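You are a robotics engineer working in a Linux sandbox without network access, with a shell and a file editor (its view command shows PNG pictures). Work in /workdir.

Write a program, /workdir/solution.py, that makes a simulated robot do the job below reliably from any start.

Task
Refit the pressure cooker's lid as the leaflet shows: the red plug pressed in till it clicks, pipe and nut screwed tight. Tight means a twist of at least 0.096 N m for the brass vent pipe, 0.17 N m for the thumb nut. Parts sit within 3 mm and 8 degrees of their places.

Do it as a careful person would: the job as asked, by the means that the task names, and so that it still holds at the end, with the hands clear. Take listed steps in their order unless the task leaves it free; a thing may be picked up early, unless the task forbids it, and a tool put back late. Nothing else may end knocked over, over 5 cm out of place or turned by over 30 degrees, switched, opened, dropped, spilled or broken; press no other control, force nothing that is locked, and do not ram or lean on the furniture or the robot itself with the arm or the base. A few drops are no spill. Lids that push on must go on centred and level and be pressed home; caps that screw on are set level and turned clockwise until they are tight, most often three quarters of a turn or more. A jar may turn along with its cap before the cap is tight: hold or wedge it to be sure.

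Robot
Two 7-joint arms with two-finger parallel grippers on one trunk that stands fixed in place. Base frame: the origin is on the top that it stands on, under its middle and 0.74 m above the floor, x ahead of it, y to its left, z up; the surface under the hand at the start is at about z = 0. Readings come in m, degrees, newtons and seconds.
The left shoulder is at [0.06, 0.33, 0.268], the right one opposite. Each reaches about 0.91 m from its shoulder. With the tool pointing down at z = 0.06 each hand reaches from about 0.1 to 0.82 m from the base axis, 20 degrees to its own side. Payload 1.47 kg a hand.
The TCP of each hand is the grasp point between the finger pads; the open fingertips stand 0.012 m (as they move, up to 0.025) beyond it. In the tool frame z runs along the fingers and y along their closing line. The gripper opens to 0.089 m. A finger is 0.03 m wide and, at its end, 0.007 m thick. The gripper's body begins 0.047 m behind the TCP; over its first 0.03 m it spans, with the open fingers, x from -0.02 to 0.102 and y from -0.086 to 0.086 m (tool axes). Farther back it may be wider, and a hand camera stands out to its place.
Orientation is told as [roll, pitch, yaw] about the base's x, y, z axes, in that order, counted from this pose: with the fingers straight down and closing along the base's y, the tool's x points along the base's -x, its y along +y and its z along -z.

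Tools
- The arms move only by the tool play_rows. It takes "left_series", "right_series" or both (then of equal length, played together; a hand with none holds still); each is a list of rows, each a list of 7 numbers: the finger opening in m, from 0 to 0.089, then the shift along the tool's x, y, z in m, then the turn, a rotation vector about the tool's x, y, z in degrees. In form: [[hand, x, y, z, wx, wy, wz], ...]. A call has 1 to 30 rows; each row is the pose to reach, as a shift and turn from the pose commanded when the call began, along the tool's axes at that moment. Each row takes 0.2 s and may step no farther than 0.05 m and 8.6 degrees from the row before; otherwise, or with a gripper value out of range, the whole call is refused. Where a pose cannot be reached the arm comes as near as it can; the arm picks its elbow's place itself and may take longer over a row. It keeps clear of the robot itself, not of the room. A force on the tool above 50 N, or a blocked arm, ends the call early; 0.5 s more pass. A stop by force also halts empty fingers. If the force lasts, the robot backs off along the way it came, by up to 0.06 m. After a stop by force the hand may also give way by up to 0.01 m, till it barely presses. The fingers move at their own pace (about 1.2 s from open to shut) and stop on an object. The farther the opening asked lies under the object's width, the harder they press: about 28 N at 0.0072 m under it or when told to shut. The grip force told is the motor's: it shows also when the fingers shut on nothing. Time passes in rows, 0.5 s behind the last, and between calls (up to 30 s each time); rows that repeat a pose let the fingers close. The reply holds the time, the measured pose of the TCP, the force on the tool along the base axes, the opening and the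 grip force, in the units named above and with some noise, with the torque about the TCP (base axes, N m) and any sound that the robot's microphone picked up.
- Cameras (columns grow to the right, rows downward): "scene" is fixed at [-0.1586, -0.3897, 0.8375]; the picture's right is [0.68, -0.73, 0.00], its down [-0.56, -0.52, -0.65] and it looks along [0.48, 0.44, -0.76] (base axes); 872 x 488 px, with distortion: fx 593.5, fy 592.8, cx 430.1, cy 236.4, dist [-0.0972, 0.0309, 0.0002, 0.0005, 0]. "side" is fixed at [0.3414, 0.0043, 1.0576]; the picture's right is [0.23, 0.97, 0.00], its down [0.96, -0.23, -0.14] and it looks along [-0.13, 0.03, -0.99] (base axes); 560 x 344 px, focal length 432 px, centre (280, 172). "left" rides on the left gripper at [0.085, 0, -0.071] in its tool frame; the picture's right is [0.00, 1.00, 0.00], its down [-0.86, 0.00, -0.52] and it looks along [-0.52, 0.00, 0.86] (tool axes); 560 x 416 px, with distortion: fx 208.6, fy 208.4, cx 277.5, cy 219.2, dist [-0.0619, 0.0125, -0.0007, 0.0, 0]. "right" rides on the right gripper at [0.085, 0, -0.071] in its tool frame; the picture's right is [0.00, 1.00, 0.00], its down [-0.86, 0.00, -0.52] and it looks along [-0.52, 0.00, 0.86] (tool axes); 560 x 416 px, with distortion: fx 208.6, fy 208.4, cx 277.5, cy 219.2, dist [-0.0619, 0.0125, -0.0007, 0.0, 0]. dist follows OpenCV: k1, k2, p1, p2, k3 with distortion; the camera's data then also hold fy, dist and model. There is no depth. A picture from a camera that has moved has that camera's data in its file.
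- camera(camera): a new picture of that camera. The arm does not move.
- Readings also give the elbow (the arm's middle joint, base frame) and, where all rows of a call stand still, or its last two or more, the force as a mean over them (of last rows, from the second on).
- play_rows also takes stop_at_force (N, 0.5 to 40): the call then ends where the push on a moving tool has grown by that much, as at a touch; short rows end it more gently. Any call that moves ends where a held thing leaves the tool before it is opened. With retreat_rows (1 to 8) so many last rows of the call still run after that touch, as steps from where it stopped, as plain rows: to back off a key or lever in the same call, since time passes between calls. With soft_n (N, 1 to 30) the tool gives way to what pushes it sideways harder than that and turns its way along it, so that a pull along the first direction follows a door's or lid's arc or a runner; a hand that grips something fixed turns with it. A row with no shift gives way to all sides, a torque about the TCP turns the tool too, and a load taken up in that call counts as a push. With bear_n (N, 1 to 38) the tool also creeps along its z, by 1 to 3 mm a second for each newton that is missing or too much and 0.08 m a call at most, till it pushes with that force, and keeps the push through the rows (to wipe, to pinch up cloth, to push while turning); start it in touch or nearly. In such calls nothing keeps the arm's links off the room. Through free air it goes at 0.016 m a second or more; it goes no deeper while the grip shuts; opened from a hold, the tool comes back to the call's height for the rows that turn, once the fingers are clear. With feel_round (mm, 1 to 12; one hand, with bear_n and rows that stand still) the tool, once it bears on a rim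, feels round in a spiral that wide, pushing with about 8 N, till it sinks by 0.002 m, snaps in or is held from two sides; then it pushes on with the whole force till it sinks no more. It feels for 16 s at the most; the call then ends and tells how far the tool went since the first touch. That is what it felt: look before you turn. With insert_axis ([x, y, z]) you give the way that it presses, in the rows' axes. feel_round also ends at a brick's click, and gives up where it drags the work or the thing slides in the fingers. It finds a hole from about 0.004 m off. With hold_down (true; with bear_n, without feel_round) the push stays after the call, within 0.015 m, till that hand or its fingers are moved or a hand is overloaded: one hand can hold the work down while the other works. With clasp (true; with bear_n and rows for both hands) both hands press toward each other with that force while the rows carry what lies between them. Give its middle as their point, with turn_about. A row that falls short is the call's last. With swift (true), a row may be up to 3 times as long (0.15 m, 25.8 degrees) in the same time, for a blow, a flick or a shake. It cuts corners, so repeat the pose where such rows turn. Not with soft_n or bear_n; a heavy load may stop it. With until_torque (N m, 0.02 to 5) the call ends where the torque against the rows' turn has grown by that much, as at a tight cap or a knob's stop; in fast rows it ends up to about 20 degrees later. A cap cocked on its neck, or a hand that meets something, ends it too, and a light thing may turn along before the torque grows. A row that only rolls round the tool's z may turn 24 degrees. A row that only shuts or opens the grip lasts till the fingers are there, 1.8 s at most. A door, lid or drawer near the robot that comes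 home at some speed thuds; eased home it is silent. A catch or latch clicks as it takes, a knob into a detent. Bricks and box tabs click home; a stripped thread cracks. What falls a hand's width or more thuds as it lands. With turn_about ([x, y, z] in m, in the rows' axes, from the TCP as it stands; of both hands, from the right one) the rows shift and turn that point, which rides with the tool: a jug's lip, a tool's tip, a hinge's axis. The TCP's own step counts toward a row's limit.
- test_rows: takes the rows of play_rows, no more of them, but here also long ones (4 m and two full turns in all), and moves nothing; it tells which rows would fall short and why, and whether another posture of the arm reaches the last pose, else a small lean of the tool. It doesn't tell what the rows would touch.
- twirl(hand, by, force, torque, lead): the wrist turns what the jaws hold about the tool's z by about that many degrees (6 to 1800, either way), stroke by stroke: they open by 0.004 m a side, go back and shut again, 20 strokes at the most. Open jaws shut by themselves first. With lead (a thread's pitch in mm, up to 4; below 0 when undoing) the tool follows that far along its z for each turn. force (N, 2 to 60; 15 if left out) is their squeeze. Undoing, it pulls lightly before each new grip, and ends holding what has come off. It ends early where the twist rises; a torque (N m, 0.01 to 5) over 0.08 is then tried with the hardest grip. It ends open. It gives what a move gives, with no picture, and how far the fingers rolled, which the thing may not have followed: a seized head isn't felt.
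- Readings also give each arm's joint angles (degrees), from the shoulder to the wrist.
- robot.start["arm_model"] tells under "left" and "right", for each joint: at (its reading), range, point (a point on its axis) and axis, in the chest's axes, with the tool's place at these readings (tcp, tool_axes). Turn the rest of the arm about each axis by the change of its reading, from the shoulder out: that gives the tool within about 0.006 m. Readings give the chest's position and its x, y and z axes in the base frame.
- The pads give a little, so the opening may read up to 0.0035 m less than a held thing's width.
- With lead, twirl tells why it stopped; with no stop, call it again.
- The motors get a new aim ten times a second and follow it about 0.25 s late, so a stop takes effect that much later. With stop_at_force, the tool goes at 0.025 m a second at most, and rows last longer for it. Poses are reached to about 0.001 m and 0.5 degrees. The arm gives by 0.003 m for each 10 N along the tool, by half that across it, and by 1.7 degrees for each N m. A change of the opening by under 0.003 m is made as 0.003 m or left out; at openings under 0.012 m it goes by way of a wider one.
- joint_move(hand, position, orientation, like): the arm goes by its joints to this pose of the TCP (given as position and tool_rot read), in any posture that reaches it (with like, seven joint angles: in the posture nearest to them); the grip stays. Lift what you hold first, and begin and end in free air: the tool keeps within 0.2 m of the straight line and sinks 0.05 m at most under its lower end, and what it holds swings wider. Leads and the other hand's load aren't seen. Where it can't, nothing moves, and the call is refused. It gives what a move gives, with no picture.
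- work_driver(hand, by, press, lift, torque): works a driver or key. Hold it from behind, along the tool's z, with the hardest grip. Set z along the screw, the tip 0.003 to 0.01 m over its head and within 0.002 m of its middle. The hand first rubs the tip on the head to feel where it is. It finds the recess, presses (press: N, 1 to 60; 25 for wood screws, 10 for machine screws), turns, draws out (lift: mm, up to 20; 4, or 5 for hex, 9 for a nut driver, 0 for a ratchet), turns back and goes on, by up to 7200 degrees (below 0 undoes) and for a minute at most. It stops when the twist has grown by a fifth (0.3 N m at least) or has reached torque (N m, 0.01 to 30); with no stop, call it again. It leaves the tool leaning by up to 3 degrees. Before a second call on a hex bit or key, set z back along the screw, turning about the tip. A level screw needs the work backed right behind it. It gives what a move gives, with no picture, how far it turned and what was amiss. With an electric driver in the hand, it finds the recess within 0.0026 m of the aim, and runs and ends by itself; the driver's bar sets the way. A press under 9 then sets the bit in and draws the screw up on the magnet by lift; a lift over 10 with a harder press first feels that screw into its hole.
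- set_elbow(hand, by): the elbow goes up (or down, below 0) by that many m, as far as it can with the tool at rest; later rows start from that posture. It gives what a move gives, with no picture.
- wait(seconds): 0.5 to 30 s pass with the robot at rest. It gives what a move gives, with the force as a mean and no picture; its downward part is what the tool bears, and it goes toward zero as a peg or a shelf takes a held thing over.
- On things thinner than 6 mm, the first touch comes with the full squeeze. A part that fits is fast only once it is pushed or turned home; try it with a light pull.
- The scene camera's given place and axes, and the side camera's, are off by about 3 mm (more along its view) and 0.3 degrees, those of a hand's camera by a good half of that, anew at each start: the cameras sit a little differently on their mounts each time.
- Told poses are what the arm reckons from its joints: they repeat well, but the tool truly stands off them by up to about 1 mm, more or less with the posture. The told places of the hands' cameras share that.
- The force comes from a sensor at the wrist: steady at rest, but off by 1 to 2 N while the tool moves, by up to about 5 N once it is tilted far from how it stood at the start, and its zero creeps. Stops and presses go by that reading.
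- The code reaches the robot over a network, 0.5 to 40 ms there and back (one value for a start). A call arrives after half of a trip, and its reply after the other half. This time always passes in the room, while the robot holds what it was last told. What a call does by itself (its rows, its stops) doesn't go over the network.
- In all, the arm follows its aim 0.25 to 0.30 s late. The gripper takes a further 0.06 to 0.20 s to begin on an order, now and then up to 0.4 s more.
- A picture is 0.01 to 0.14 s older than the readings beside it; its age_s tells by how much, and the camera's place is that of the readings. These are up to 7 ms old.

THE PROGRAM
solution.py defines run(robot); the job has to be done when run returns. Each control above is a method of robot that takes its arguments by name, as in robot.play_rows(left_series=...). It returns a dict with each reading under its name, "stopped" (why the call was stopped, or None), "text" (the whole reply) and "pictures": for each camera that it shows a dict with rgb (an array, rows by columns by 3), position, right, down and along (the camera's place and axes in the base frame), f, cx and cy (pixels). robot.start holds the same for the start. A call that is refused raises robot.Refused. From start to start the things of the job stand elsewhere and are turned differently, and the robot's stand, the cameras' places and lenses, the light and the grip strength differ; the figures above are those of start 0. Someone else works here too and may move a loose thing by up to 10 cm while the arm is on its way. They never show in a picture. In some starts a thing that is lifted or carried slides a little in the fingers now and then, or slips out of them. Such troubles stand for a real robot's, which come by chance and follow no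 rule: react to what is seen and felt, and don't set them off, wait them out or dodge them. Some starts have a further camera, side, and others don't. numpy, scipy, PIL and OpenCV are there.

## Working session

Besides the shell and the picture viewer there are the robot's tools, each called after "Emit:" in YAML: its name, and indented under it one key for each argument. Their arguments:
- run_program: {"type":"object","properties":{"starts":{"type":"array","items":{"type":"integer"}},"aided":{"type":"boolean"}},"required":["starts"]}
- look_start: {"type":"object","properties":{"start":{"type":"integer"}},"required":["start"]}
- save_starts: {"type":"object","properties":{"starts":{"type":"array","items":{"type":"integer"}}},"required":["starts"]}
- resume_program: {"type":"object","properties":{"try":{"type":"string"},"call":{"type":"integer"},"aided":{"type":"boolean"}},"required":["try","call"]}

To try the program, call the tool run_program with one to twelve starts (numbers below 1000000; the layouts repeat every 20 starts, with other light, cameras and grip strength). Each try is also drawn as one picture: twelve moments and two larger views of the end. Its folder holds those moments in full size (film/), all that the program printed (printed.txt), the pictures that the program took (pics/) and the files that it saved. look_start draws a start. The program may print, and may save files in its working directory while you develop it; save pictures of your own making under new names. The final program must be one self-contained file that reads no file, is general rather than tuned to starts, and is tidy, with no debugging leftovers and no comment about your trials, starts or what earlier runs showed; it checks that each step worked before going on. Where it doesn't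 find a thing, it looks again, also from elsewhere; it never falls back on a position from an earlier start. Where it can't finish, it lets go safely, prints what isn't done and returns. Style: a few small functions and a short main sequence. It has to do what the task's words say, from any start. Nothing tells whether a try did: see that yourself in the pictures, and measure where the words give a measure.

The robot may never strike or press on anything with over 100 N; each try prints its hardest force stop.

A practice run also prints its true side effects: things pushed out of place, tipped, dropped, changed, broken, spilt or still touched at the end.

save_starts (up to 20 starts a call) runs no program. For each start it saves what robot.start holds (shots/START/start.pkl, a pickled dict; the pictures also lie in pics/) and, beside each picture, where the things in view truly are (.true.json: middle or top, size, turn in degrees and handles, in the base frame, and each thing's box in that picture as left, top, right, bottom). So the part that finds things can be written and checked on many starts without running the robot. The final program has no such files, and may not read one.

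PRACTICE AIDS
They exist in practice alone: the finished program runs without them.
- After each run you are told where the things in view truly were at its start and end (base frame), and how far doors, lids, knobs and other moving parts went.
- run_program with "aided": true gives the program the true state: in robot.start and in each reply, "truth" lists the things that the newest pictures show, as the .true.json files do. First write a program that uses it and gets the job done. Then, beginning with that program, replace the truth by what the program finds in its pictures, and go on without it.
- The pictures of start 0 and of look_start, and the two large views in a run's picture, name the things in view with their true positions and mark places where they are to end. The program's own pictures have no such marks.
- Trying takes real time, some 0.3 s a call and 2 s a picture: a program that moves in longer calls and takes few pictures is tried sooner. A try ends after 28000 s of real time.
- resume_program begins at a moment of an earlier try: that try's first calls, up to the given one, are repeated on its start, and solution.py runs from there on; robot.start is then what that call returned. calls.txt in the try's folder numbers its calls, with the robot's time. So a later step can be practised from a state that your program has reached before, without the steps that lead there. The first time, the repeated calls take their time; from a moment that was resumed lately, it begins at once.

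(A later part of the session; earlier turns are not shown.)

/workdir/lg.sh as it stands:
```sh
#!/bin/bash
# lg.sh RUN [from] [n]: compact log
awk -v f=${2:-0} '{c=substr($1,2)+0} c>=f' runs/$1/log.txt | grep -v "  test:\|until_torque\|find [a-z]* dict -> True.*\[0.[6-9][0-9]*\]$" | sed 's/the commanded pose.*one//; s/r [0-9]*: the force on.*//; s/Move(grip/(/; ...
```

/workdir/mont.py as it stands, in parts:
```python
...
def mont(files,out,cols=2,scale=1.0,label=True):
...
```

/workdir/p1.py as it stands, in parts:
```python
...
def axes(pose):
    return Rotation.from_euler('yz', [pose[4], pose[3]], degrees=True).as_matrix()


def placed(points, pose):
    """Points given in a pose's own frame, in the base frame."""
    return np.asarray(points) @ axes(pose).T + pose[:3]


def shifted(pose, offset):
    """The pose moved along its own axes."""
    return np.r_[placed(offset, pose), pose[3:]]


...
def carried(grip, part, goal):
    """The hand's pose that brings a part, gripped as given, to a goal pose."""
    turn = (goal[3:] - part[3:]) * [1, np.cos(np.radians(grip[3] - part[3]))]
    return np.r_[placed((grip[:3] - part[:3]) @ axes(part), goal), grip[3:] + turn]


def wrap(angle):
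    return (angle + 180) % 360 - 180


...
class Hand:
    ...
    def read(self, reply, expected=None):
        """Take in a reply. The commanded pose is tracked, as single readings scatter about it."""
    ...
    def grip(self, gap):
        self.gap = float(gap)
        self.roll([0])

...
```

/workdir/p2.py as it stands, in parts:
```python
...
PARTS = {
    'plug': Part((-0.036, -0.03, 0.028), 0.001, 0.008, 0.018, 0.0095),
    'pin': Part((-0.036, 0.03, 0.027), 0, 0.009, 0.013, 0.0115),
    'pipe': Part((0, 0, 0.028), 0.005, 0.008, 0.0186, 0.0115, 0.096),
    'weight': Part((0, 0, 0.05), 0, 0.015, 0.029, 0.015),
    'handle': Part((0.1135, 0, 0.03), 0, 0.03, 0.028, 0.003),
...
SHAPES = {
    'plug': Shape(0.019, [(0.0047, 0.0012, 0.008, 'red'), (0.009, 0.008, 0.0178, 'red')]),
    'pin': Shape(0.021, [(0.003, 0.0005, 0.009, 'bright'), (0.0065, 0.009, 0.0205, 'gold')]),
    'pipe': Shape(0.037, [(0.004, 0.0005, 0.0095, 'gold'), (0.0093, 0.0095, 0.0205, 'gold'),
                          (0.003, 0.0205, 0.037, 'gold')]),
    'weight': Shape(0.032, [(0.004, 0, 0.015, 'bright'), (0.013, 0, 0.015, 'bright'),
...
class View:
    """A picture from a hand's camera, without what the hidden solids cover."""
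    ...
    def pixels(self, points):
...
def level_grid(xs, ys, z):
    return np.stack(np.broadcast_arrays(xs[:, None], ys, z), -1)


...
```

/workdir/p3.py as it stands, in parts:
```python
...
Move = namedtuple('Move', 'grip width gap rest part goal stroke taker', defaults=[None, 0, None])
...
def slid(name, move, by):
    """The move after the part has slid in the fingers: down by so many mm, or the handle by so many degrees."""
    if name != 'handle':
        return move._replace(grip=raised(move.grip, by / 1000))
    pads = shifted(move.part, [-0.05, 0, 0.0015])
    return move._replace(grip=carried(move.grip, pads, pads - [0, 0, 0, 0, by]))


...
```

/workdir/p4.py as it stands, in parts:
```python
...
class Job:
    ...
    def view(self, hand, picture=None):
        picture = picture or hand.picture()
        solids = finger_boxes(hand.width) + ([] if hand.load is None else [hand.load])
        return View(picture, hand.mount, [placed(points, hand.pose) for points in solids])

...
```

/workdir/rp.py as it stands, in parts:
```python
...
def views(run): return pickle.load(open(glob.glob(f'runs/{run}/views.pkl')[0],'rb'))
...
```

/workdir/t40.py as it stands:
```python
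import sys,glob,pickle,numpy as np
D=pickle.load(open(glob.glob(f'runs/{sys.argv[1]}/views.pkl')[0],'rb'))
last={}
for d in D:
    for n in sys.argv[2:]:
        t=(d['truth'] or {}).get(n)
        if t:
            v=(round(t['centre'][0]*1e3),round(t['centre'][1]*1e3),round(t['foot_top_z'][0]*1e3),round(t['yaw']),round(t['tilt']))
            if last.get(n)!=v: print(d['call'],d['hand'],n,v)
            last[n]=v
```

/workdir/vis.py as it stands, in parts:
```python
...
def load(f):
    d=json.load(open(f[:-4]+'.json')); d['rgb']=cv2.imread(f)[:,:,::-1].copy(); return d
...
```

```bash
cd /workdir && mkdir -p bak4 && cp p?.py dbg.py bak4/; cat > t44.py <<'E'
"""aim lines: slide estimate vs truth, then what insert needed"""
import re,glob,sys
for f in sorted(glob.glob(f'runs/{sys.argv[1]}*/log.txt')):
    L=open(f).read().split('\n')
    for i,l in enumerate(L):
        if ' aim ->' in l:
            m=re.search(r'<(\w+) .* f(\d+) y\S+ t(\d+)>\[\S+ \S+ (\S+) .*off (\[.*?\]) slide (\[.*?\])',l)
            j=i
            while ' insert ' not in L[j] and 'SETBACK' not in L[j]: j+=1
            fr=any('feel_round' in x for x in L[i:j])
            z=re.search(r'insert \[\S+ \S+ (\S+) .* -> (\w+) \[\S+ \S+ (\S+)',L[j])
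            h={'plug':19,'pin':21,'pipe':37,'weight':32,'handle':16,'nut':14}[m[1]]
            print(f.split('/')[1][4:].ljust(8),l.split()[0].ljust(5),m[1].ljust(6),'true dz %4.1f tilt %s'%(int(m[2])+h/2-float(m[4]),m[3]),'slide',m[6].ljust(12),'off',m[5].ljust(12),'FEEL' if fr else '    ',z and '%s %+.1f'%(z[2],float(z[3])-float(z[1])))
E
python3 t44.py 032 | sort -k3,3 -s
```

```text
start13  c85   plug   true dz  0.0 tilt 1 slide [0. 0.]      off [-0.7  0.1]       True +0.1
start14  c82   plug   true dz  0.4 tilt 0 slide [0. 0.]      off [-0.7 -0.7]  FEEL True -0.3
start23  c83   plug   true dz  0.6 tilt 0 slide [0. 0.]      off [-0.5  0.2]       True +0.2
start27  c82   plug   true dz  0.1 tilt 0 slide [0. 0.]      off [-0.2 -0.7]       True +0.3
start33  c88   plug   true dz  0.2 tilt 0 slide [0.3 0. ]    off [-0.5  0.3]       True -0.2
start13  c454  handle true dz -8.0 tilt 3 slide [-0.2  4.5]  off [-1.6  0.7]       True +1.1
start14  c416  handle true dz  0.5 tilt 0 slide [0. 0.]      off [ 0.3 -0.3]  FEEL True -0.4
start15  c420  handle true dz -0.4 tilt 0 slide [-0.  0.]    off [2.2 1.7]    FEEL True +0.1
start18  c522  handle true dz  0.3 tilt 0 slide [-0.  -0.2]  off [-0.  -1.1]       True -0.1
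start23  c337  handle true dz -1.4 tilt 0 slide [ 0.  -0.5]  off [-2.1 -0.8]  FEEL True -0.4
start27  c344  handle true dz  0.0 tilt 0 slide [0. 0.]      off [ 0.3 -0.7]       True +0.0
start33  c381  handle true dz -0.9 tilt 0 slide [-0.   0.5]  off [-1.1 -0. ]       True +1.1
start35  c491  handle true dz  0.5 tilt 1 slide [0. 0.]      off [ 0.1 -0.5]       True +0.0
start4   c433  handle true dz  0.2 tilt 0 slide [-0.1 -3. ]  off [ 0.6 -0. ]  FEEL True -0.2
start5   c398  handle true dz -12.6 tilt 6 slide [-0.1 -6.5]  off [-0.8 -0.9]       True +0.0
start13  c541  nut    true dz  0.2 tilt 0 slide [0. 0.]      off [0.4 1.3]         True -0.5
start14  c497  nut    true dz -0.3 tilt 180 slide [0. 0.]      off [1. 0.]      FEEL None
start14  c655  nut    true dz -0.6 tilt 0 slide [0. 0.]      off [ 0.3 -0.5]  FEEL True -0.2
start15  c501  nut    true dz -0.4 tilt 1 slide [0. 0.]      off [0.4 1. ]         True -0.2
start18  c548  nut    true dz -0.3 tilt 0 slide [1.5 0. ]    off [-0.  -0.8]  FEEL True -1.8
start23  c366  nut    true dz -0.5 tilt 1 slide [8.7 0. ]    off [-1.6 -0.5]       True -0.2
start27  c370  nut    true dz -0.7 tilt 0 slide [0. 0.]      off [-0.3 -0.9]  FEEL False +78.3
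start27  c394  nut    true dz -7.7 tilt 11 slide [6. 0.]      off [-0.3 -0.9]  FEEL True -1.3
start33  c417  nut    true dz -0.3 tilt 0 slide [1.5 0. ]    off [0.8 0. ]         True -1.8
start35  c568  nut    true dz -0.1 tilt 0 slide [0.8 0. ]    off [ 0.2 -0.8]       True -1.0
start4   c513  nut    true dz -0.5 tilt 1 slide [0. 0.]      off [0.1 0.8]    FEEL True -0.2
start5   c425  nut    true dz  0.0 tilt 0 slide [0. 0.]      off [-0.  1.]         True +0.3
start13  c122  pin    true dz -0.4 tilt 2 slide [0. 0.]      off [-1.4  0.2]       True -0.1
start14  c238  pin    true dz  0.1 tilt 1 slide [0. 0.]      off [-1.8  0.7]       True -0.3
start15  c158  pin    true dz -0.8 tilt 1 slide [0.8 0. ]    off [-2.5  1.6]       True +0.1
start18  c239  pin    true dz -0.1 tilt 3 slide [0. 0.]      off [-0.  0.]         True -0.3
start23  c115  pin    true dz -0.5 tilt 2 slide [0.3 0. ]    off [-0.3  0.1]  FEEL True -0.6
start27  c121  pin    true dz  0.7 tilt 1 slide [0. 0.]      off [-1.7 -1. ]       True -0.7
start33  c125  pin    true dz -0.5 tilt 1 slide [0. 0.]      off [-1.2 -0.8]       True +0.2
start35  c255  pin    true dz  0.7 tilt 0 slide [0. 0.]      off [-0.1 -0.1]       True +0.0
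start4   c168  pin    true dz -0.4 tilt 3 slide [0.3 0. ]    off [-1. -0.]         True -0.4
start5   c216  pin    true dz -0.6 tilt 4 slide [0.8 0. ]    off [0.  1.9]         True -0.9
start13  c201  pipe   true dz -1.5 tilt 0 slide [0. 0.]      off [-0.7  1.4]       True +0.8
start14  c294  pipe   true dz  0.0 tilt 0 slide [0.5 0. ]    off [-1.1  0. ]       True -0.6
start15  c246  pipe   true dz  0.0 tilt 0 slide [0. 0.]      off [-0.2  1.6]       True +0.2
start18  c408  pipe   true dz -1.0 tilt 1 slide [0. 0.]      off [-0.7  1.8]  FEEL True +0.9
start23  c192  pipe   true dz -1.2 tilt 6 slide [1.5 0. ]    off [-0.  -1.9]       True -1.4
start27  c201  pipe   true dz  0.4 tilt 1 slide [1.5 0. ]    off [-1.9  0.7]       True -1.4
start33  c206  pipe   true dz -2.5 tilt 0 slide [4. 0.]      off [-0.8 -0.3]       True -1.3
start35  c343  pipe   true dz -0.5 tilt 2 slide [1.3 0. ]    off [-0.1 -1.8]       True -1.1
start4   c264  pipe   true dz -0.4 tilt 0 slide [1.8 0. ]    off [-1.1 -0.4]       True -1.4
start5   c277  pipe   true dz -0.2 tilt 0 slide [0. 0.]      off [-0.2 -1.8]       True +0.1
start15  c124  plug   true dz -0.5 tilt 1 slide [0.3 0. ]    off [-0.7 -0.3]       True -0.3
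start18  c125  plug   true dz  0.3 tilt 1 slide [0. 0.]      off [-1.2  0.6]       True -0.1
start35  c129  plug   true dz  0.5 tilt 0 slide [0.5 0. ]    off [ 0.1 -1.3]       True -0.4
start4   c132  plug   true dz  1.2 tilt 1 slide [0.3 0. ]    off [0.5 1. ]         True -1.1
start5   c178  plug   true dz -0.4 tilt 0 slide [0. 0.]      off [-0.1 -1.4]       True +0.4
start13  c357  weight true dz -0.2 tilt 0 slide [1. 0.]      off [0.2 0.6]         True -1.1
start14  c383  weight true dz -0.4 tilt 0 slide [0. 0.]      off [ 0.6 -0.2]       True +0.0
start15  c327  weight true dz -0.3 tilt 0 slide [0. 0.]      off [-0.1  0.9]       True -0.1
start18  c486  weight true dz -0.5 tilt 0 slide [0.8 0. ]    off [-0.2  1.3]       True -0.3
start23  c278  weight true dz  0.0 tilt 0 slide [0. 0.]      off [ 0.  -1.6]       True -0.1
start27  c285  weight true dz -3.8 tilt 1 slide [5.2 0. ]    off [0.5 0.7]         True -1.2
start33  c289  weight true dz  0.2 tilt 0 slide [0. 0.]      off [ 0.1 -0.6]       True +0.3
start35  c426  weight true dz  0.2 tilt 0 slide [0. 0.]      off [-0.2 -0.5]       True +0.2
start4   c351  weight true dz -0.4 tilt 0 slide [0.8 0. ]    off [0.5 1.3]         True -0.5
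start5   c364  weight true dz  0.1 tilt 0 slide [0.5 0. ]    off [ 0.3 -1.1]       True -0.5
```

```bash
cd /workdir && for f in runs/032_*/log.txt; do echo "== $f"; grep "until_torque.*r [0-9]\|'bear_n': 1[048]}\|tighten\|turn_back" $f | sed -E "s/.*until_torque.*Mz (\S+) gap \S+ r ([0-9]+).*/stop(r\2)/; s/.*'bear_n': ([0-9]+)\} \[ *\S+ +\S+ +([0-9.]+) *\].*Mz (\S+).*/\3@\2/; s/.*tighten.*-> (\w+).*/\1;\n/; s/.*turn_back.*/TURNBACK/" | tr '\n' ' ' | sed 's/; /\n/g'; echo; done
```

```text
== runs/032_start13/log.txt
stop(r30) 0.11@67.8 0.13@67.8 True
 stop(r30) 0.11@76.9 0.18@76.8 0.15@76.4 0.14@75.8 0.09@75.3 0.24@76.6 True
 
== runs/032_start14/log.txt
stop(r29) 0.1@66.6 0.02@66.5 0.16@66.4 True
 stop(r30) 0.15@76.5 0.13@75.8 0.07@75.1 0.06@74.5 0.15@74. 0.11@75. 0.06@73.6 0.04@72.8 -0.05@71.5 0.13@75.9 0.05@73.3 0.07@71.4 0.12@75.1 0.1@74.2 0.05@73.1 -0.03@72.1 False
 stop(r2) 0.16@76.3 0.12@75.7 0.08@74.8 0.0@74.2 0.16@73.8 0.12@73.8 0.1@72.9 0.05@71.6 0.12@74.8 0.07@72.8 0.04@70.9 0.1@74.9 0.05@73.9 -0.04@72.6 False
 stop(r2) 0.15@75.8 0.11@75.1 0.05@74.5 0.1@74. 0.25@73.4 True
 TURNBACK 
== runs/032_start15/log.txt
stop(r30) 0.09@67.4 0.12@67.3 True
 stop(r30) 0.12@77.2 0.21@77.2 True
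 
== runs/032_start18/log.txt
stop(r28) 0.11@66.6 0.13@66.6 True
 stop(r30) 0.14@76.9 0.19@76.9 0.29@76.8 True
 
== runs/032_start23/log.txt
stop(r30) 0.11@67.1 0.14@67.1 True
 stop(r20) 0.08@75.9 0.17@75.7 0.08@74.9 0.03@74.3 0.15@73.9 0.19@75.8 0.12@74.8 0.02@73.8 0.07@72.8 0.13@72. 0.18@75.5 0.13@73.9 0.06@71.8 0.23@75.4 True
 
== runs/032_start27/log.txt
stop(r30) 0.1@67.7 0.13@67.7 True
 stop(r30) 0.11@76.8 0.21@76.7 0.23@76.4 True
 TURNBACK 
== runs/032_start33/log.txt
stop(r29) 0.11@67. 0.14@66.9 True
 stop(r30) 0.12@76.8 0.22@76.7 0.26@76.7 True
 
== runs/032_start35/log.txt
stop(r30) 0.05@66.8 0.07@66.7 0.1@66.5 True
 stop(r30) 0.11@76.7 0.19@76.6 True
 
== runs/032_start4/log.txt
stop(r28) 0.1@66.9 0.14@66.8 True
 stop(r29) 0.12@76.7 0.18@76.7 0.22@76.5 0.16@75.9 0.11@75.4 0.2@76.3 0.3@75.8 True
 TURNBACK 
== runs/032_start5/log.txt
stop(r3) 0.13@66.6 True
 stop(r30) 0.14@77.2 0.16@77. 0.22@76.7 True
 TURNBACK 
```

```bash
cd /workdir && cat > t45.py <<'E'
"""pairs of reference / aim views -> pickle, montage"""
from rp import *
P=[]
for f in sorted(glob.glob('runs/03[2-9]*/views.pkl')+glob.glob('runs/04*/views.pkl')):
    run=f.split('/')[1]; ref=None
    for d in views(run):
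        if 'ref' in d: ref=d; continue
        if ref and d['load'] is not None and d['pose'][2]<.2 and d['held'][0]==ref['held'][0] and d['held'][0] in (d['truth'] or {}) and np.all(d['held'][1][0]==ref['held'][1][0]):
            P.append((run,ref,d))
pickle.dump(P,open('v/pairs.pkl','wb')); print(len(P))
E
python3 t45.py; cat > t46.py <<'E'
from rp import *
P=pickle.load(open('v/pairs.pkl','rb')); o=[]
for run,A,B in P:
    n=A['held'][0]
    if n not in sys.argv[1:]: continue
    c=[]
    for d in (A,B):
        m=Move(*d['held'][1]); v=View(d['picture'],d['mount']); u=v.pixels(carried(m.part,m.grip,d['pose'])[:3]) if d is A else u
        x,y=int(u[0]),int(u[1]); im=d['picture']['rgb'][y-45:y+55,x-40:x+40,::-1]
        c.append(cv2.resize(np.uint8(255*(im/255.)**.7),None,fx=2,fy=2,interpolation=cv2.INTER_CUBIC))
    im=np.hstack(c); cv2.putText(im,'%s c%d'%(run[9:],B['call']),(3,15),0,.5,(0,255,255),1); o.append(im)
mont(o,'v/a.png',6)
E
python3 t46.py pipe nut
```

```text
63
```

View /workdir/v/a.png

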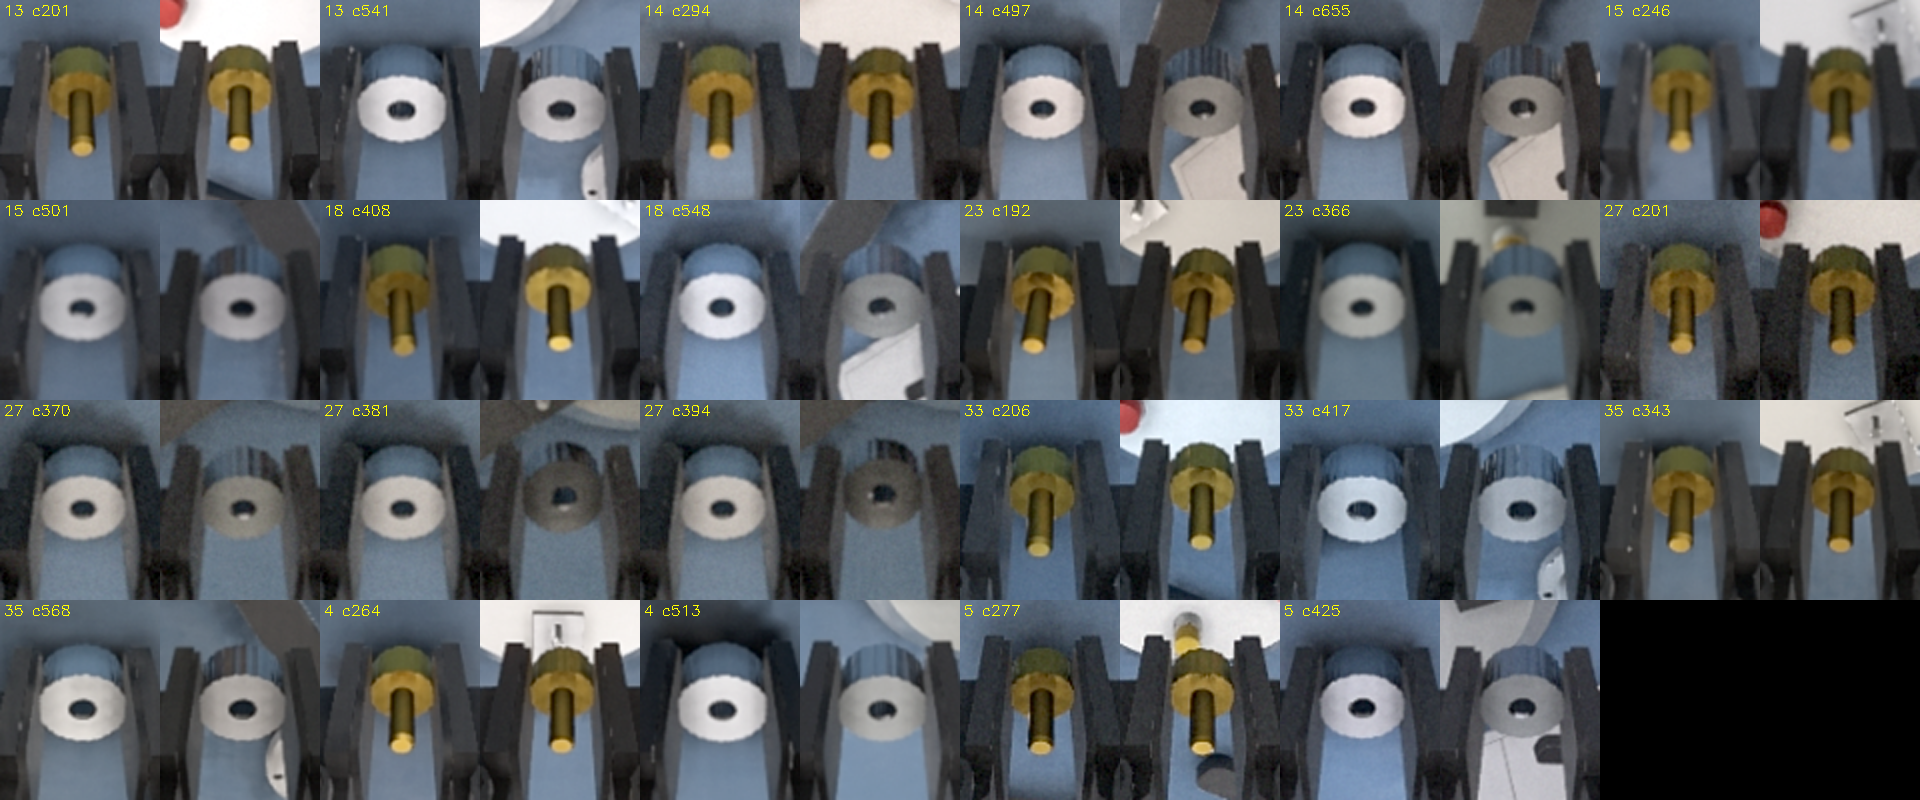

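```bash
cd /workdir && cat > t47.py <<'E'
from rp import *
P=pickle.load(open('v/pairs.pkl','rb'))
def mklook(kind,fy,mx,lvl=None):
    def look(n,view,pose,hand):
        shape=SHAPES[n]; x,y=np.abs(shape.points[:,:2]).max(axis=0)
        if n=='handle': x+=.003; y+=.003; fr=pose
        else: x+=mx; y*=fy; fr=np.r_[pose[:3],hand[3],0]
        face=level_grid(np.arange(-x,x,.0004),np.arange(-y,y,.0004),max(shape.barrels)[2])
        w=view.pixels(placed(face,fr)).astype(np.float32)
        ins=cv2.remap(view.open,w,None,cv2.INTER_LINEAR)
        im=cv2.remap(view.image,w,None,cv2.INTER_CUBIC)
        if kind=='edge': e=cv2.remap(view.masks['edge'],w,None,cv2.INTER_LINEAR)[...,None]
        if kind=='img': e=im
        if kind=='dx': e=np.gradient(im,axis=0)
        if kind=='tdx': e=np.gradient(im,axis=0); e=e/(np.linalg.norm(e,axis=2,keepdims=True)+.2)
        if kind=='adx': e=np.tanh(2*np.linalg.norm(np.gradient(im,axis=0),axis=2,keepdims=True))
        if kind=='txy': e=np.concatenate(np.gradient(im,axis=(0,1)),axis=2); e=e/(np.linalg.norm(e,axis=2,keepdims=True)+.2)
        e=e*ins[...,None]; e=e-ins[...,None]*e.sum((0,1))/ins.sum()
        return e.ravel()/np.linalg.norm(e)
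    return look
V=[('edge',.7,.002),('img',.7,.002),('dx',.7,.002),('tdx',.7,.002),('adx',.7,.002),('txy',.7,.002),('txy',.7,.0),('tdx',.5,.001)]
print(V); E={}
for run,A,B in P:
    n=A['held'][0]; m=Move(*B['held'][1]); va,vb=View(A['picture'],A['mount']),View(B['picture'],B['mount']); t=B['truth'][n]
    e=carried(m.part,m.grip,B['pose'])
    true=t['tilt'] if n=='handle' else (e[2]-np.mean(t['foot_top_z']))*1e3
    out=[]
    for v in V:
        look=mklook(*v); ref=look(n,va,carried(m.part,m.grip,A['pose']),A['pose']); R=np.arange(-1,9,.25)
        S=[ref@look(n,vb,carried(k.part,k.grip,B['pose']),B['pose']) for k in (slid(n,m,by) for by in R)]
        out.append(R[np.argmax(S)]); E.setdefault((n,v),[]).append(out[-1]-true)
    if np.abs(np.array(out)-true).max()>1.2 or true>1: print(run[4:],B['call'],n,'true %.1f'%true,out)
for n in PARTS: print(n.ljust(6),' '.join('%.2f/%.1f'%(np.sqrt(np.mean(np.square(E[n,v]))),np.abs(E[n,v]).max()) for v in V))
E
time python3 t47.py
```

```text
[('edge', 0.7, 0.002), ('img', 0.7, 0.002), ('dx', 0.7, 0.002), ('tdx', 0.7, 0.002), ('adx', 0.7, 0.002), ('txy', 0.7, 0.002), ('txy', 0.7, 0.0), ('tdx', 0.5, 0.001)]
start13 201 pipe true 1.5 [np.float64(0.0), np.float64(-0.25), np.float64(0.0), np.float64(0.0), np.float64(0.0), np.float64(0.0), np.float64(0.0), np.float64(0.0)]
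start13 454 handle true 3.0 [np.float64(4.5), np.float64(1.75), np.float64(1.75), np.float64(2.0), np.float64(2.5), np.float64(2.0), np.float64(2.0), np.float64(2.0)]
start14 416 handle true 0.0 [np.float64(0.0), np.float64(-0.25), np.float64(-0.25), np.float64(-0.25), np.float64(-0.25), np.float64(8.5), np.float64(8.5), np.float64(-0.25)]
start15 420 handle true 0.0 [np.float64(0.0), np.float64(0.25), np.float64(-0.5), np.float64(-1.0), np.float64(4.25), np.float64(8.75), np.float64(8.75), np.float64(-1.0)]
start18 408 pipe true 1.0 [np.float64(-0.25), np.float64(-1.0), np.float64(-0.5), np.float64(-0.5), np.float64(-0.5), np.float64(-0.5), np.float64(-0.5), np.float64(-0.75)]
start18 548 nut true 0.3 [np.float64(1.5), np.float64(2.0), np.float64(1.75), np.float64(1.75), np.float64(1.5), np.float64(1.75), np.float64(2.0), np.float64(2.0)]
start23 115 pin true 0.0 [np.float64(0.25), np.float64(0.0), np.float64(-0.25), np.float64(-0.75), np.float64(0.5), np.float64(4.25), np.float64(4.75), np.float64(-1.0)]
start23 192 pipe true -0.3 [np.float64(1.5), np.float64(1.5), np.float64(1.25), np.float64(1.25), np.float64(1.25), np.float64(1.25), np.float64(1.25), np.float64(1.25)]
start23 337 handle true 0.0 [np.float64(0.5), np.float64(0.5), np.float64(-1.0), np.float64(6.0), np.float64(5.25), np.float64(0.25), np.float64(0.25), np.float64(6.0)]
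start23 366 nut true 0.5 [np.float64(-1.0), np.float64(-1.0), np.float64(-1.0), np.float64(-1.0), np.float64(-1.0), np.float64(-1.0), np.float64(-1.0), np.float64(-1.0)]
start27 121 pin true -0.7 [np.float64(-0.5), np.float64(-1.0), np.float64(-0.75), np.float64(-1.0), np.float64(-0.5), np.float64(-0.75), np.float64(1.0), np.float64(-1.0)]
start27 201 pipe true -0.4 [np.float64(1.0), np.float64(0.75), np.float64(1.0), np.float64(1.0), np.float64(1.25), np.float64(1.25), np.float64(1.5), np.float64(1.25)]
start27 285 weight true 3.8 [np.float64(5.25), np.float64(5.25), np.float64(5.25), np.float64(5.25), np.float64(5.25), np.float64(5.25), np.float64(5.5), np.float64(5.5)]
start27 381 nut true 3.4 [np.float64(3.25), np.float64(5.25), np.float64(4.5), np.float64(4.5), np.float64(4.0), np.float64(4.5), np.float64(5.5), np.float64(4.0)]
start27 394 nut true 4.7 [np.float64(6.5), np.float64(6.75), np.float64(6.25), np.float64(6.5), np.float64(6.5), np.float64(6.5), np.float64(7.25), np.float64(6.5)]
start33 125 pin true 0.5 [np.float64(-1.0), np.float64(-0.25), np.float64(-0.25), np.float64(-0.25), np.float64(-0.25), np.float64(-0.25), np.float64(-0.25), np.float64(0.0)]
start33 206 pipe true 2.5 [np.float64(4.0), np.float64(4.0), np.float64(4.0), np.float64(4.0), np.float64(4.0), np.float64(4.0), np.float64(4.0), np.float64(4.0)]
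start35 343 pipe true -0.0 [np.float64(1.25), np.float64(1.0), np.float64(1.0), np.float64(1.0), np.float64(1.25), np.float64(1.0), np.float64(1.0), np.float64(1.25)]
start35 491 handle true 1.0 [np.float64(0.0), np.float64(0.0), np.float64(-1.0), np.float64(0.0), np.float64(0.0), np.float64(-0.5), np.float64(-0.5), np.float64(0.0)]
start4 132 plug true -1.2 [np.float64(0.25), np.float64(0.5), np.float64(0.25), np.float64(0.0), np.float64(0.25), np.float64(0.25), np.float64(0.5), np.float64(-0.25)]
start4 168 pin true -0.1 [np.float64(0.5), np.float64(0.75), np.float64(0.75), np.float64(1.0), np.float64(0.75), np.float64(1.0), np.float64(1.25), np.float64(1.0)]
start4 264 pipe true 0.4 [np.float64(1.75), np.float64(2.0), np.float64(2.0), np.float64(2.0), np.float64(2.0), np.float64(2.0), np.float64(2.0), np.float64(2.0)]
start4 351 weight true -0.1 [np.float64(1.0), np.float64(1.25), np.float64(1.0), np.float64(1.0), np.float64(1.0), np.float64(1.0), np.float64(1.0), np.float64(1.0)]
start4 433 handle true 0.0 [np.float64(3.0), np.float64(0.75), np.float64(-1.0), np.float64(8.25), np.float64(3.5), np.float64(6.75), np.float64(6.75), np.float64(8.25)]
start5 178 plug true 0.4 [np.float64(-0.5), np.float64(-1.0), np.float64(-0.75), np.float64(-0.5), np.float64(-0.75), np.float64(-0.75), np.float64(-1.0), np.float64(-0.5)]
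start5 398 handle true 6.0 [np.float64(6.5), np.float64(0.0), np.float64(7.25), np.float64(1.75), np.float64(7.0), np.float64(3.5), np.float64(3.5), np.float64(1.75)]
plug   0.66/1.5 0.80/1.7 0.69/1.5 0.60/1.2 0.69/1.5 0.69/1.5 0.79/1.7 0.58/1.0
pin    0.61/1.5 0.53/0.9 0.43/0.9 0.55/1.1 0.46/0.9 1.43/4.2 1.70/4.7 0.59/1.1
pipe   1.22/1.8 1.37/2.0 1.26/1.6 1.26/1.6 1.30/1.7 1.28/1.7 1.31/1.9 1.34/1.7
weight 0.71/1.4 0.78/1.4 0.77/1.4 0.71/1.4 0.71/1.4 0.75/1.4 0.75/1.7 0.76/1.7
handle 1.15/3.0 2.00/6.0 1.04/2.0 3.54/8.2 2.47/5.2 4.53/8.8 4.53/8.8 3.54/8.2
nut    1.00/1.8 1.16/2.0 1.02/1.5 1.02/1.8 1.00/1.8 1.01/1.8 1.26/2.5 1.06/1.8
real	0m51.278s
user	0m43.942s
sys	0m0.495s
```

```bash
cd /workdir && cat > t48.py <<'E'
from rp import *
P=[p for p in pickle.load(open('v/pairs.pkl','rb')) if p[1]['held'][0]=='handle']
for run,a,b in [('030_start4',348,359),('030_start4',466,476),('030_start5',345,357)]:
    D={d['call']:d for d in views(run)}; D[b]['truth']['handle']['tilt']-=D[a]['truth']['handle']['tilt']; P.append((run,D[a],D[b]))
def look(view,pose,kind,x1,y):
    face=level_grid(np.arange(-.0835,x1,.0004),np.arange(-y,y,.0004),.008)
    w=view.pixels(placed(face,pose)).astype(np.float32)
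    im=cv2.remap(view.image,w,None,cv2.INTER_CUBIC)
    e=np.gradient(im,axis=0)
    if kind=='adx': e=np.tanh(2*np.linalg.norm(e,axis=2,keepdims=True))
    e=e-e.mean((0,1)); return e.ravel()/np.linalg.norm(e)
V=[('dx',-.02,.010,0),('adx',-.02,.010,0),('dx',-.035,.010,0),('dx',-.02,.010,1),('adx',-.02,.010,1)]
for run,A,B in P:
    m=Move(*B['held'][1]); va,vb=View(A['picture'],A['mount']),View(B['picture'],B['mount']); out=[]
    for kind,x1,y,two in V:
        ref=look(va,carried(m.part,m.grip,A['pose']),kind,x1,y)
        C=list(product(np.arange(-2,9,.5),np.arange(-.0015,.0016,.00025) if two else [0]))
        def sc(c):
            k=slid('handle',m,c[0]); return ref@look(vb,shifted(carried(k.part,k.grip,B['pose']),[c[1],0,0]),kind,x1,y)
        c=max(C,key=sc); out.append('%4.1f/%4.1f(%.2f)'%(c[0],c[1]*1e3,sc(c)))
    print(run[4:].ljust(8),B['call'],'rel %4.0f'%wrap(m.part[3]-m.grip[3]),'true',B['truth']['handle']['tilt'],*out)
E
time python3 t48.py
```

```text
start13  454 rel -180 true 3  2.5/ 0.0(0.80)  3.0/ 0.0(0.83)  3.5/ 0.0(0.80)  3.0/-0.2(0.83)  3.5/-0.2(0.84)
start14  416 rel    0 true 0  0.0/ 0.0(0.66) -0.5/ 0.0(0.69)  0.0/ 0.0(0.66) -0.5/ 0.2(0.66) -0.5/ 0.2(0.69)
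start15  420 rel   -0 true 0  4.5/ 0.0(0.37)  3.5/ 0.0(0.49)  4.5/ 0.0(0.42)  1.0/ 1.5(0.58)  0.0/ 1.5(0.63)
start18  522 rel    0 true 0 -2.0/ 0.0(0.75) -1.5/ 0.0(0.74) -2.0/ 0.0(0.77) -0.5/-0.8(0.89) -0.5/-0.8(0.83)
start23  337 rel   -0 true 0 -2.0/ 0.0(0.39) -2.0/ 0.0(0.52) -2.0/ 0.0(0.42) -0.5/-1.5(0.77) -0.5/-1.5(0.78)
start27  344 rel    0 true 0  0.5/ 0.0(0.89)  0.0/ 0.0(0.83)  0.5/ 0.0(0.90) -0.5/ 0.5(0.92)  0.0/ 0.5(0.88)
start33  381 rel -180 true 0  0.0/ 0.0(0.83)  0.0/ 0.0(0.82)  0.0/ 0.0(0.81)  0.0/ 0.0(0.83)  0.0/ 0.0(0.82)
start35  491 rel   -0 true 1 -1.0/ 0.0(0.86) -0.5/ 0.0(0.84) -1.0/ 0.0(0.87)  0.0/-0.5(0.90)  0.0/-0.5(0.90)
start4   433 rel   -0 true 0 -2.0/ 0.0(0.21) -2.0/ 0.0(0.35) -2.0/ 0.0(0.20) -2.0/-1.5(0.36) -1.0/-1.5(0.62)
start5   398 rel   -0 true 6  7.5/ 0.0(0.45)  2.5/ 0.0(0.51)  7.5/ 0.0(0.50)  5.0/ 1.2(0.77)  5.0/ 1.2(0.69)
start4   359 rel   -0 true 4  5.0/ 0.0(0.93)  5.0/ 0.0(0.89)  5.0/ 0.0(0.95)  4.5/ 0.2(0.94)  5.0/ 0.0(0.89)
start4   476 rel    0 true 0 -1.0/ 0.0(0.91) -1.0/ 0.0(0.88) -1.0/ 0.0(0.95)  0.5/-0.5(0.96)  0.5/-0.5(0.92)
start5   357 rel   -0 true 4  5.5/ 0.0(0.56)  6.0/ 0.0(0.54)  5.5/ 0.0(0.59)  4.0/ 0.8(0.72)  4.0/ 0.8(0.63)
real	0m15.113s
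user	0m13.184s
sys	0m0.259s
```

```bash
cd /workdir && W=210 ./lg.sh 032_start27 340 32; python3 t40.py 032_start27 lid; echo; grep -n -B12 -A6 "out of reach" runs/032_start18/log.txt | cut -c1-220
```

```text
c340 t525 pick R handle -> ([401.1 -281.6 27.6 270.0 0] w28/42 goal[192.3 -133.5 38.0 -80.5 0] 0) w 0.0281
c344 t529 sight_lid R View -> True [175.9 -21.4 13.2 -80.6 0] <lid 175 -23 f0 y-80 t0> agree 0.75
c344 t529 aim -> [186.8 -84.2 57.6 279.2 0] <handle 267 -93 f109 y-81 t0>[266.8 -92.2 117.0 279.5 -0] off [ 0.3 -0.7] slide [0. 0.]
c347 t535      {'stop_at_force': 3} [187.2 -83.6  57.6] -80.8 F [-0.2, 0.0, 0.9] Mz 0.0 gap 0.0281 
c347 t535 insert [186.8 -84.2 57.6 279.2 0] -> True [187.2 -83.6 57.6 279.2 0]
c349 t537 fit handle 
c351 t537 plan nut False -> (R ([363.5 -165.1 28.0 210.0 0] w25/39 goal[187.4 -90.4 59.0 122.0 0] 180)) 
c356 t543 find nut list -> True [363.6 -165.5 7.0 0.0 0] <nut 364 -166 f0 y173 t0> [0.85]
c366 t554 pick R nut -> ([363.9 -164.9 28.1 210.0 0] w25/39 goal[187.4 -90.4 59.0 122.0 0] 180) w 0.0248
c370 t560 sight_lid R View -> True [176.2 -20.8 13.2 -80.6 0] <lid 176 -22 f0 y-80 t0> agree 0.74
c370 t560 stud [0.2 0.5]
c370 t560 aim -> [187.8 -88.7 80.1 332.0 0] <nut 189 -90 f127 y-73 t0>[187.9 -90.5 134.7 121.6 -0] off [-0.3 -0.9] slide [0. 0.]
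c375 t565      {'stop_at_force': 3} [188.1 -88.   91.5] -27.9 F [0.0, 0.2, 1.0] Mz 0.01 gap 0.024 
c376 t567      {'bear_n': 6} [188.1 -87.7  91.4] -27.8 F [-1.0, -1.4, 6.1] Mz 0.0 gap 0.024 
c377 t572      {'bear_n': 7, 'feel_round': 3} [186.8 -93.4  83.2] -27.8 F [0.4, -1.6, 2.1] Mz 0.01 gap 0.024 r 10: it sank and bears again, or is hel
c378 t573 insert [187.8 -88.7 80.1 332.0 0] -> False [186.6 -93.3 158.4 332.2 0]
c390 t586 find lid list -> True [184.2 -32.4 13.2 -79.9 0] <lid 184 -34 f0 y-80 t0> [0.82]
c390 t586 sight_lid R View -> False [184.2 -32.4 13.2 -79.9 0] <lid 184 -34 f0 y-80 t0> agree 0.76
c394 t596 sight_lid R View -> True [184.3 -32.4 13.2 -80.0 0] <lid 184 -34 f0 y-80 t0> agree 0.77
c394 t596 stud [-0.1  0.6]
c394 t596 aim -> [196.4 -100.1 86.1 332.0 0] <nut 197 -102 f119 y-74 t11>[196.1 -101.7 133.7 121.8 0] off [-0.3 -0.9] slide [6. 0.]
c397 t600      {'stop_at_force': 3} [196.7 -99.2  93.3] -27.8 F [-0.5, 0.4, 0.6] Mz 0.01 gap 0.024 
c398 t603      {'bear_n': 6} [196.5 -99.   93.2] -27.7 F [-2.4, 0.5, 5.3] Mz 0.0 gap 0.024 
c399 t606      {'bear_n': 7, 'feel_round': 3} [ 194.6 -101.7   84.8] -27.7 F [1.0, 0.7, 0.7] Mz 0.0 gap 0.024 r 10: it sank and bears again, or is hel
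c399 t606 insert [196.4 -100.1 86.1 332.0 0] -> True [194.6 -101.7 84.8 332.3 -0]
c474 t814      {'bear_n': 10} [ 194.7 -101.4   76.8] -32.2 F [-1.6, -2.7, 9.1] Mz 0.11 gap 0.0248 
c475 t815      {'bear_n': 10} [ 194.7 -101.4   76.7] -36.2 F [-2.4, -4.1, 12.3] Mz 0.21 gap 0.0248 
c476 t816      {'bear_n': 10} [ 194.7 -101.3   76.4] -41.1 F [-1.7, -4.0, 11.6] Mz 0.23 gap 0.0248 
c476 t816 tighten [194.6 -101.7 76.8 332.3 0] -> True 
c482 t824      {'stop_at_force': 2.5} [ 196.9 -100.5   84.5] -41.2 F [-0.3, 0.1, 1.3] Mz 0.01 gap 0.0 
c482 t824 touch R nut -> -0.0005 
c483 t825 fit nut 
8 left lid (175, -20, 0, -74, 0)
108 right lid (176, -22, 0, -74, 0)
271 left lid (175, -22, 0, -80, 0)
307 right lid (175, -23, 0, -80, 0)
356 right lid (176, -22, 0, -80, 0)
381 right lid (184, -34, 0, -80, 0)
486 right lid (184, -32, 0, -81, 0)
523 left lid (185, -33, 0, -75, 0)

44-c134 t197      {'stop_at_force': 2.5} [353.9 145.   72.8] 147.6 F [0.1, -0.2, 0.3] Mz -0.01 gap 0.0 r 7: the force on the tool changed by as
45-c134 t197 touch L plug -> 0.0008 
46-c135 t199      {'bear_n': 15} [354.4 144.8  72.5] 147.7 F [-4.1, 2.6, 14.5] Mz -0.01 gap 0.0 
47-c136 t200 HEARD snap
48-c136 t200      {'bear_n': 25} [354.8 144.5  71.4] 147.6 F [-7.8, 4.8, 24.3] Mz -0.03 gap 0.0 
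49-c138 t202 fit plug -> None 
50-c141 t207   test: right hand would fall short: row 16, 17, 18, 19 (row 16: the arm would meet the other arm; short by 0.022 m and 2.0 degrees; no cl
51-c142 t207   test: right hand would fall short: row 16, 17, 18, 19 (row 16: the arm would meet the other arm; short by 0.022 m and 3.0 degrees; no cl
52-c143 t207   test: right hand would fall short: row 16, 17, 18, 19 (row 16: the arm would meet the other arm; short by 0.046 m and 7.0 degrees; no cl
53-c144 t207   test: right hand would fall short: row 16, 17, 18, 19 (row 16: the arm would meet the other arm; short by 0.03 m and 0.0 degrees; no cle
54-c146 t207 plan pin False -> (L Move(grip[115.5 243.1 36.6 150.0 -35] w13/27 goal[250.0 60.0 10.5 -114.9 0] 0)) 
55-c151 t215 find pin list -> True [109.2 247.0 10.5 0.0 0] <pin 109 249 f0 y-74 t0> [0.77]
56:c157 t222 SETBACK the left hand did not get through: out of reach (0.0269, 0.0888)
57-c187 t272 find lid dict -> True [392.7 120.9 13.2 -70.5 0] <lid 394 123 f0 y-70 t0> [0.79]
58-c187 t272 find lid dict -> True [392.7 120.9 13.2 -70.5 0] <lid 394 123 f0 y-70 t0> [0.79]
59-c187 t272 find pipe dict -> True [205.0 141.4 9.3 137.4 90] <pipe 206 144 f0 y138 t90> [0.71]
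60-c187 t272 find pin dict -> True [108.9 247.0 10.5 0.0 0] <pin 109 249 f0 y-74 t0> [0.7]
61-c187 t272 find handle dict -> True [385.3 -238.6 8.0 253.9 0] <handle 387 -239 f0 y-106 t0> [0.8]
62-c187 t272 find weight dict -> True [382.5 326.4 16.0 0.0 0] <weight 384 329 f0 y-51 t0> [0.64]
```

```bash
cd /workdir && cat > t49.py <<'E'
from rp import *
P=pickle.load(open('v/pairs.pkl','rb'))
for run,A,B in P:
    n=A['held'][0]
    if n not in sys.argv[1:]: continue
    o=[]
    for d in (A,B):
        v=View(d['picture'],d['mount']); m=Move(*B['held'][1])
        o.append((((v.eye-d['pose'][:3])@axes(d['pose'])*1e3).round(1),v.pixels(shifted(carried(m.part,m.grip,d['pose']),[-.05*(n=='handle'),0,0])[:3]).round(1),round(d['pose'][4],1)))
    print(run[4:],n,*o[0],'|',*o[1])
E
python3 t49.py handle pipe; sed -i 's/u=v.pixels(carried(m.part,m.grip,d\[.pose.\])\[:3\])/u=v.pixels(shifted(carried(m.part,m.grip,d["pose"]),[-.05*(n=="handle"),0,0])[:3])/; s/y-45:y+55/y-55:y+65/' t46.py; python3 t46.py handle
```

```text
start13 pipe [-85.1   2.   68.9] [276.  266.5] 0.0 | [-84.2   1.6  69.1] [277.1 264.7] 0.1
start13 handle [-86.2   1.7  69.2] [276.  265.1] 0.0 | [-85.3   1.9  68.9] [274.5 264.6] 0.0
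start14 pipe [-83.6   1.3  66.3] [275.1 268. ] 0.1 | [-84.2   0.7  66.5] [276.5 268.8] 0.1
start14 handle [-87.1  -1.3  73.8] [279.5 261.7] 0.1 | [-87.4   0.2  74.1] [276.9 261.6] 0.1
start15 pipe [-82.2   2.1  72. ] [277.5 260.2] -0.2 | [-81.7   0.2  72.2] [280.3 259.5] 0.2
start15 handle [-83.8   1.9  72.5] [278.4 261.4] 0.1 | [-82.1  -0.2  72.3] [281.7 259.6] 0.5
start18 pipe [-84.4   0.6  67.8] [279.1 267.3] -0.2 | [-82.9   0.2  68. ] [279.6 264.8] -0.4
start18 handle [-84.6  -0.7  72.5] [276.7 260.1] 0.3 | [-85.4  -0.6  72.7] [277.4 261.2] 0.3
start23 pipe [-84.7  -0.9  71.6] [276.3 263.7] 0.1 | [-86.   -1.1  71.8] [276.4 265.2] 0.2
start23 handle [-86.9  -2.9  68.2] [278.3 264.3] 0.2 | [-88.8  -3.   68.3] [278.8 266.9] 0.2
start27 pipe [-81.6   1.   69.3] [277.5 261.2] -0.3 | [-81.9  -0.9  69.5] [280.  261.7] -0.2
start27 handle [-87.2  -0.1  72.8] [277.4 263.8] 0.2 | [-87.5  -0.3  73.5] [277.8 263.4] -0.2
start33 pipe [-82.6  -0.4  67.9] [277. 265.] 0.1 | [-83.7  -0.6  67.7] [278.1 267. ] -0.1
start33 handle [-83.   -0.7  68. ] [278.6 262.7] 0.1 | [-82.8   0.3  67.9] [277.1 262.5] 0.2
start35 pipe [-83.7  -0.9  71.2] [277.6 261.1] 0.1 | [-84.7  -0.4  71.1] [276.4 262.3] -0.2
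start35 handle [-84.   -1.5  71.2] [277.8 261.5] 0.0 | [-84.6  -0.2  71.4] [277.2 262. ] -0.1
start4 pipe [-85.4   0.5  70.7] [276.  265.3] 0.1 | [-87.2  -0.   71. ] [276.4 267.6] 0.1
start4 handle [-82.1  -0.2  68.8] [276.9 262.4] 0.1 | [-83.9   1.8  68.8] [274.3 265.3] 0.1
start5 pipe [-85.1  -1.8  70.6] [279.3 265.7] 0.1 | [-85.1  -0.7  71. ] [277.4 265.5] -0.1
start5 handle [-83.7  -1.9  71. ] [279.1 260.5] -0.3 | [-83.1  -2.   70.6] [278.3 260. ] -0.1
```

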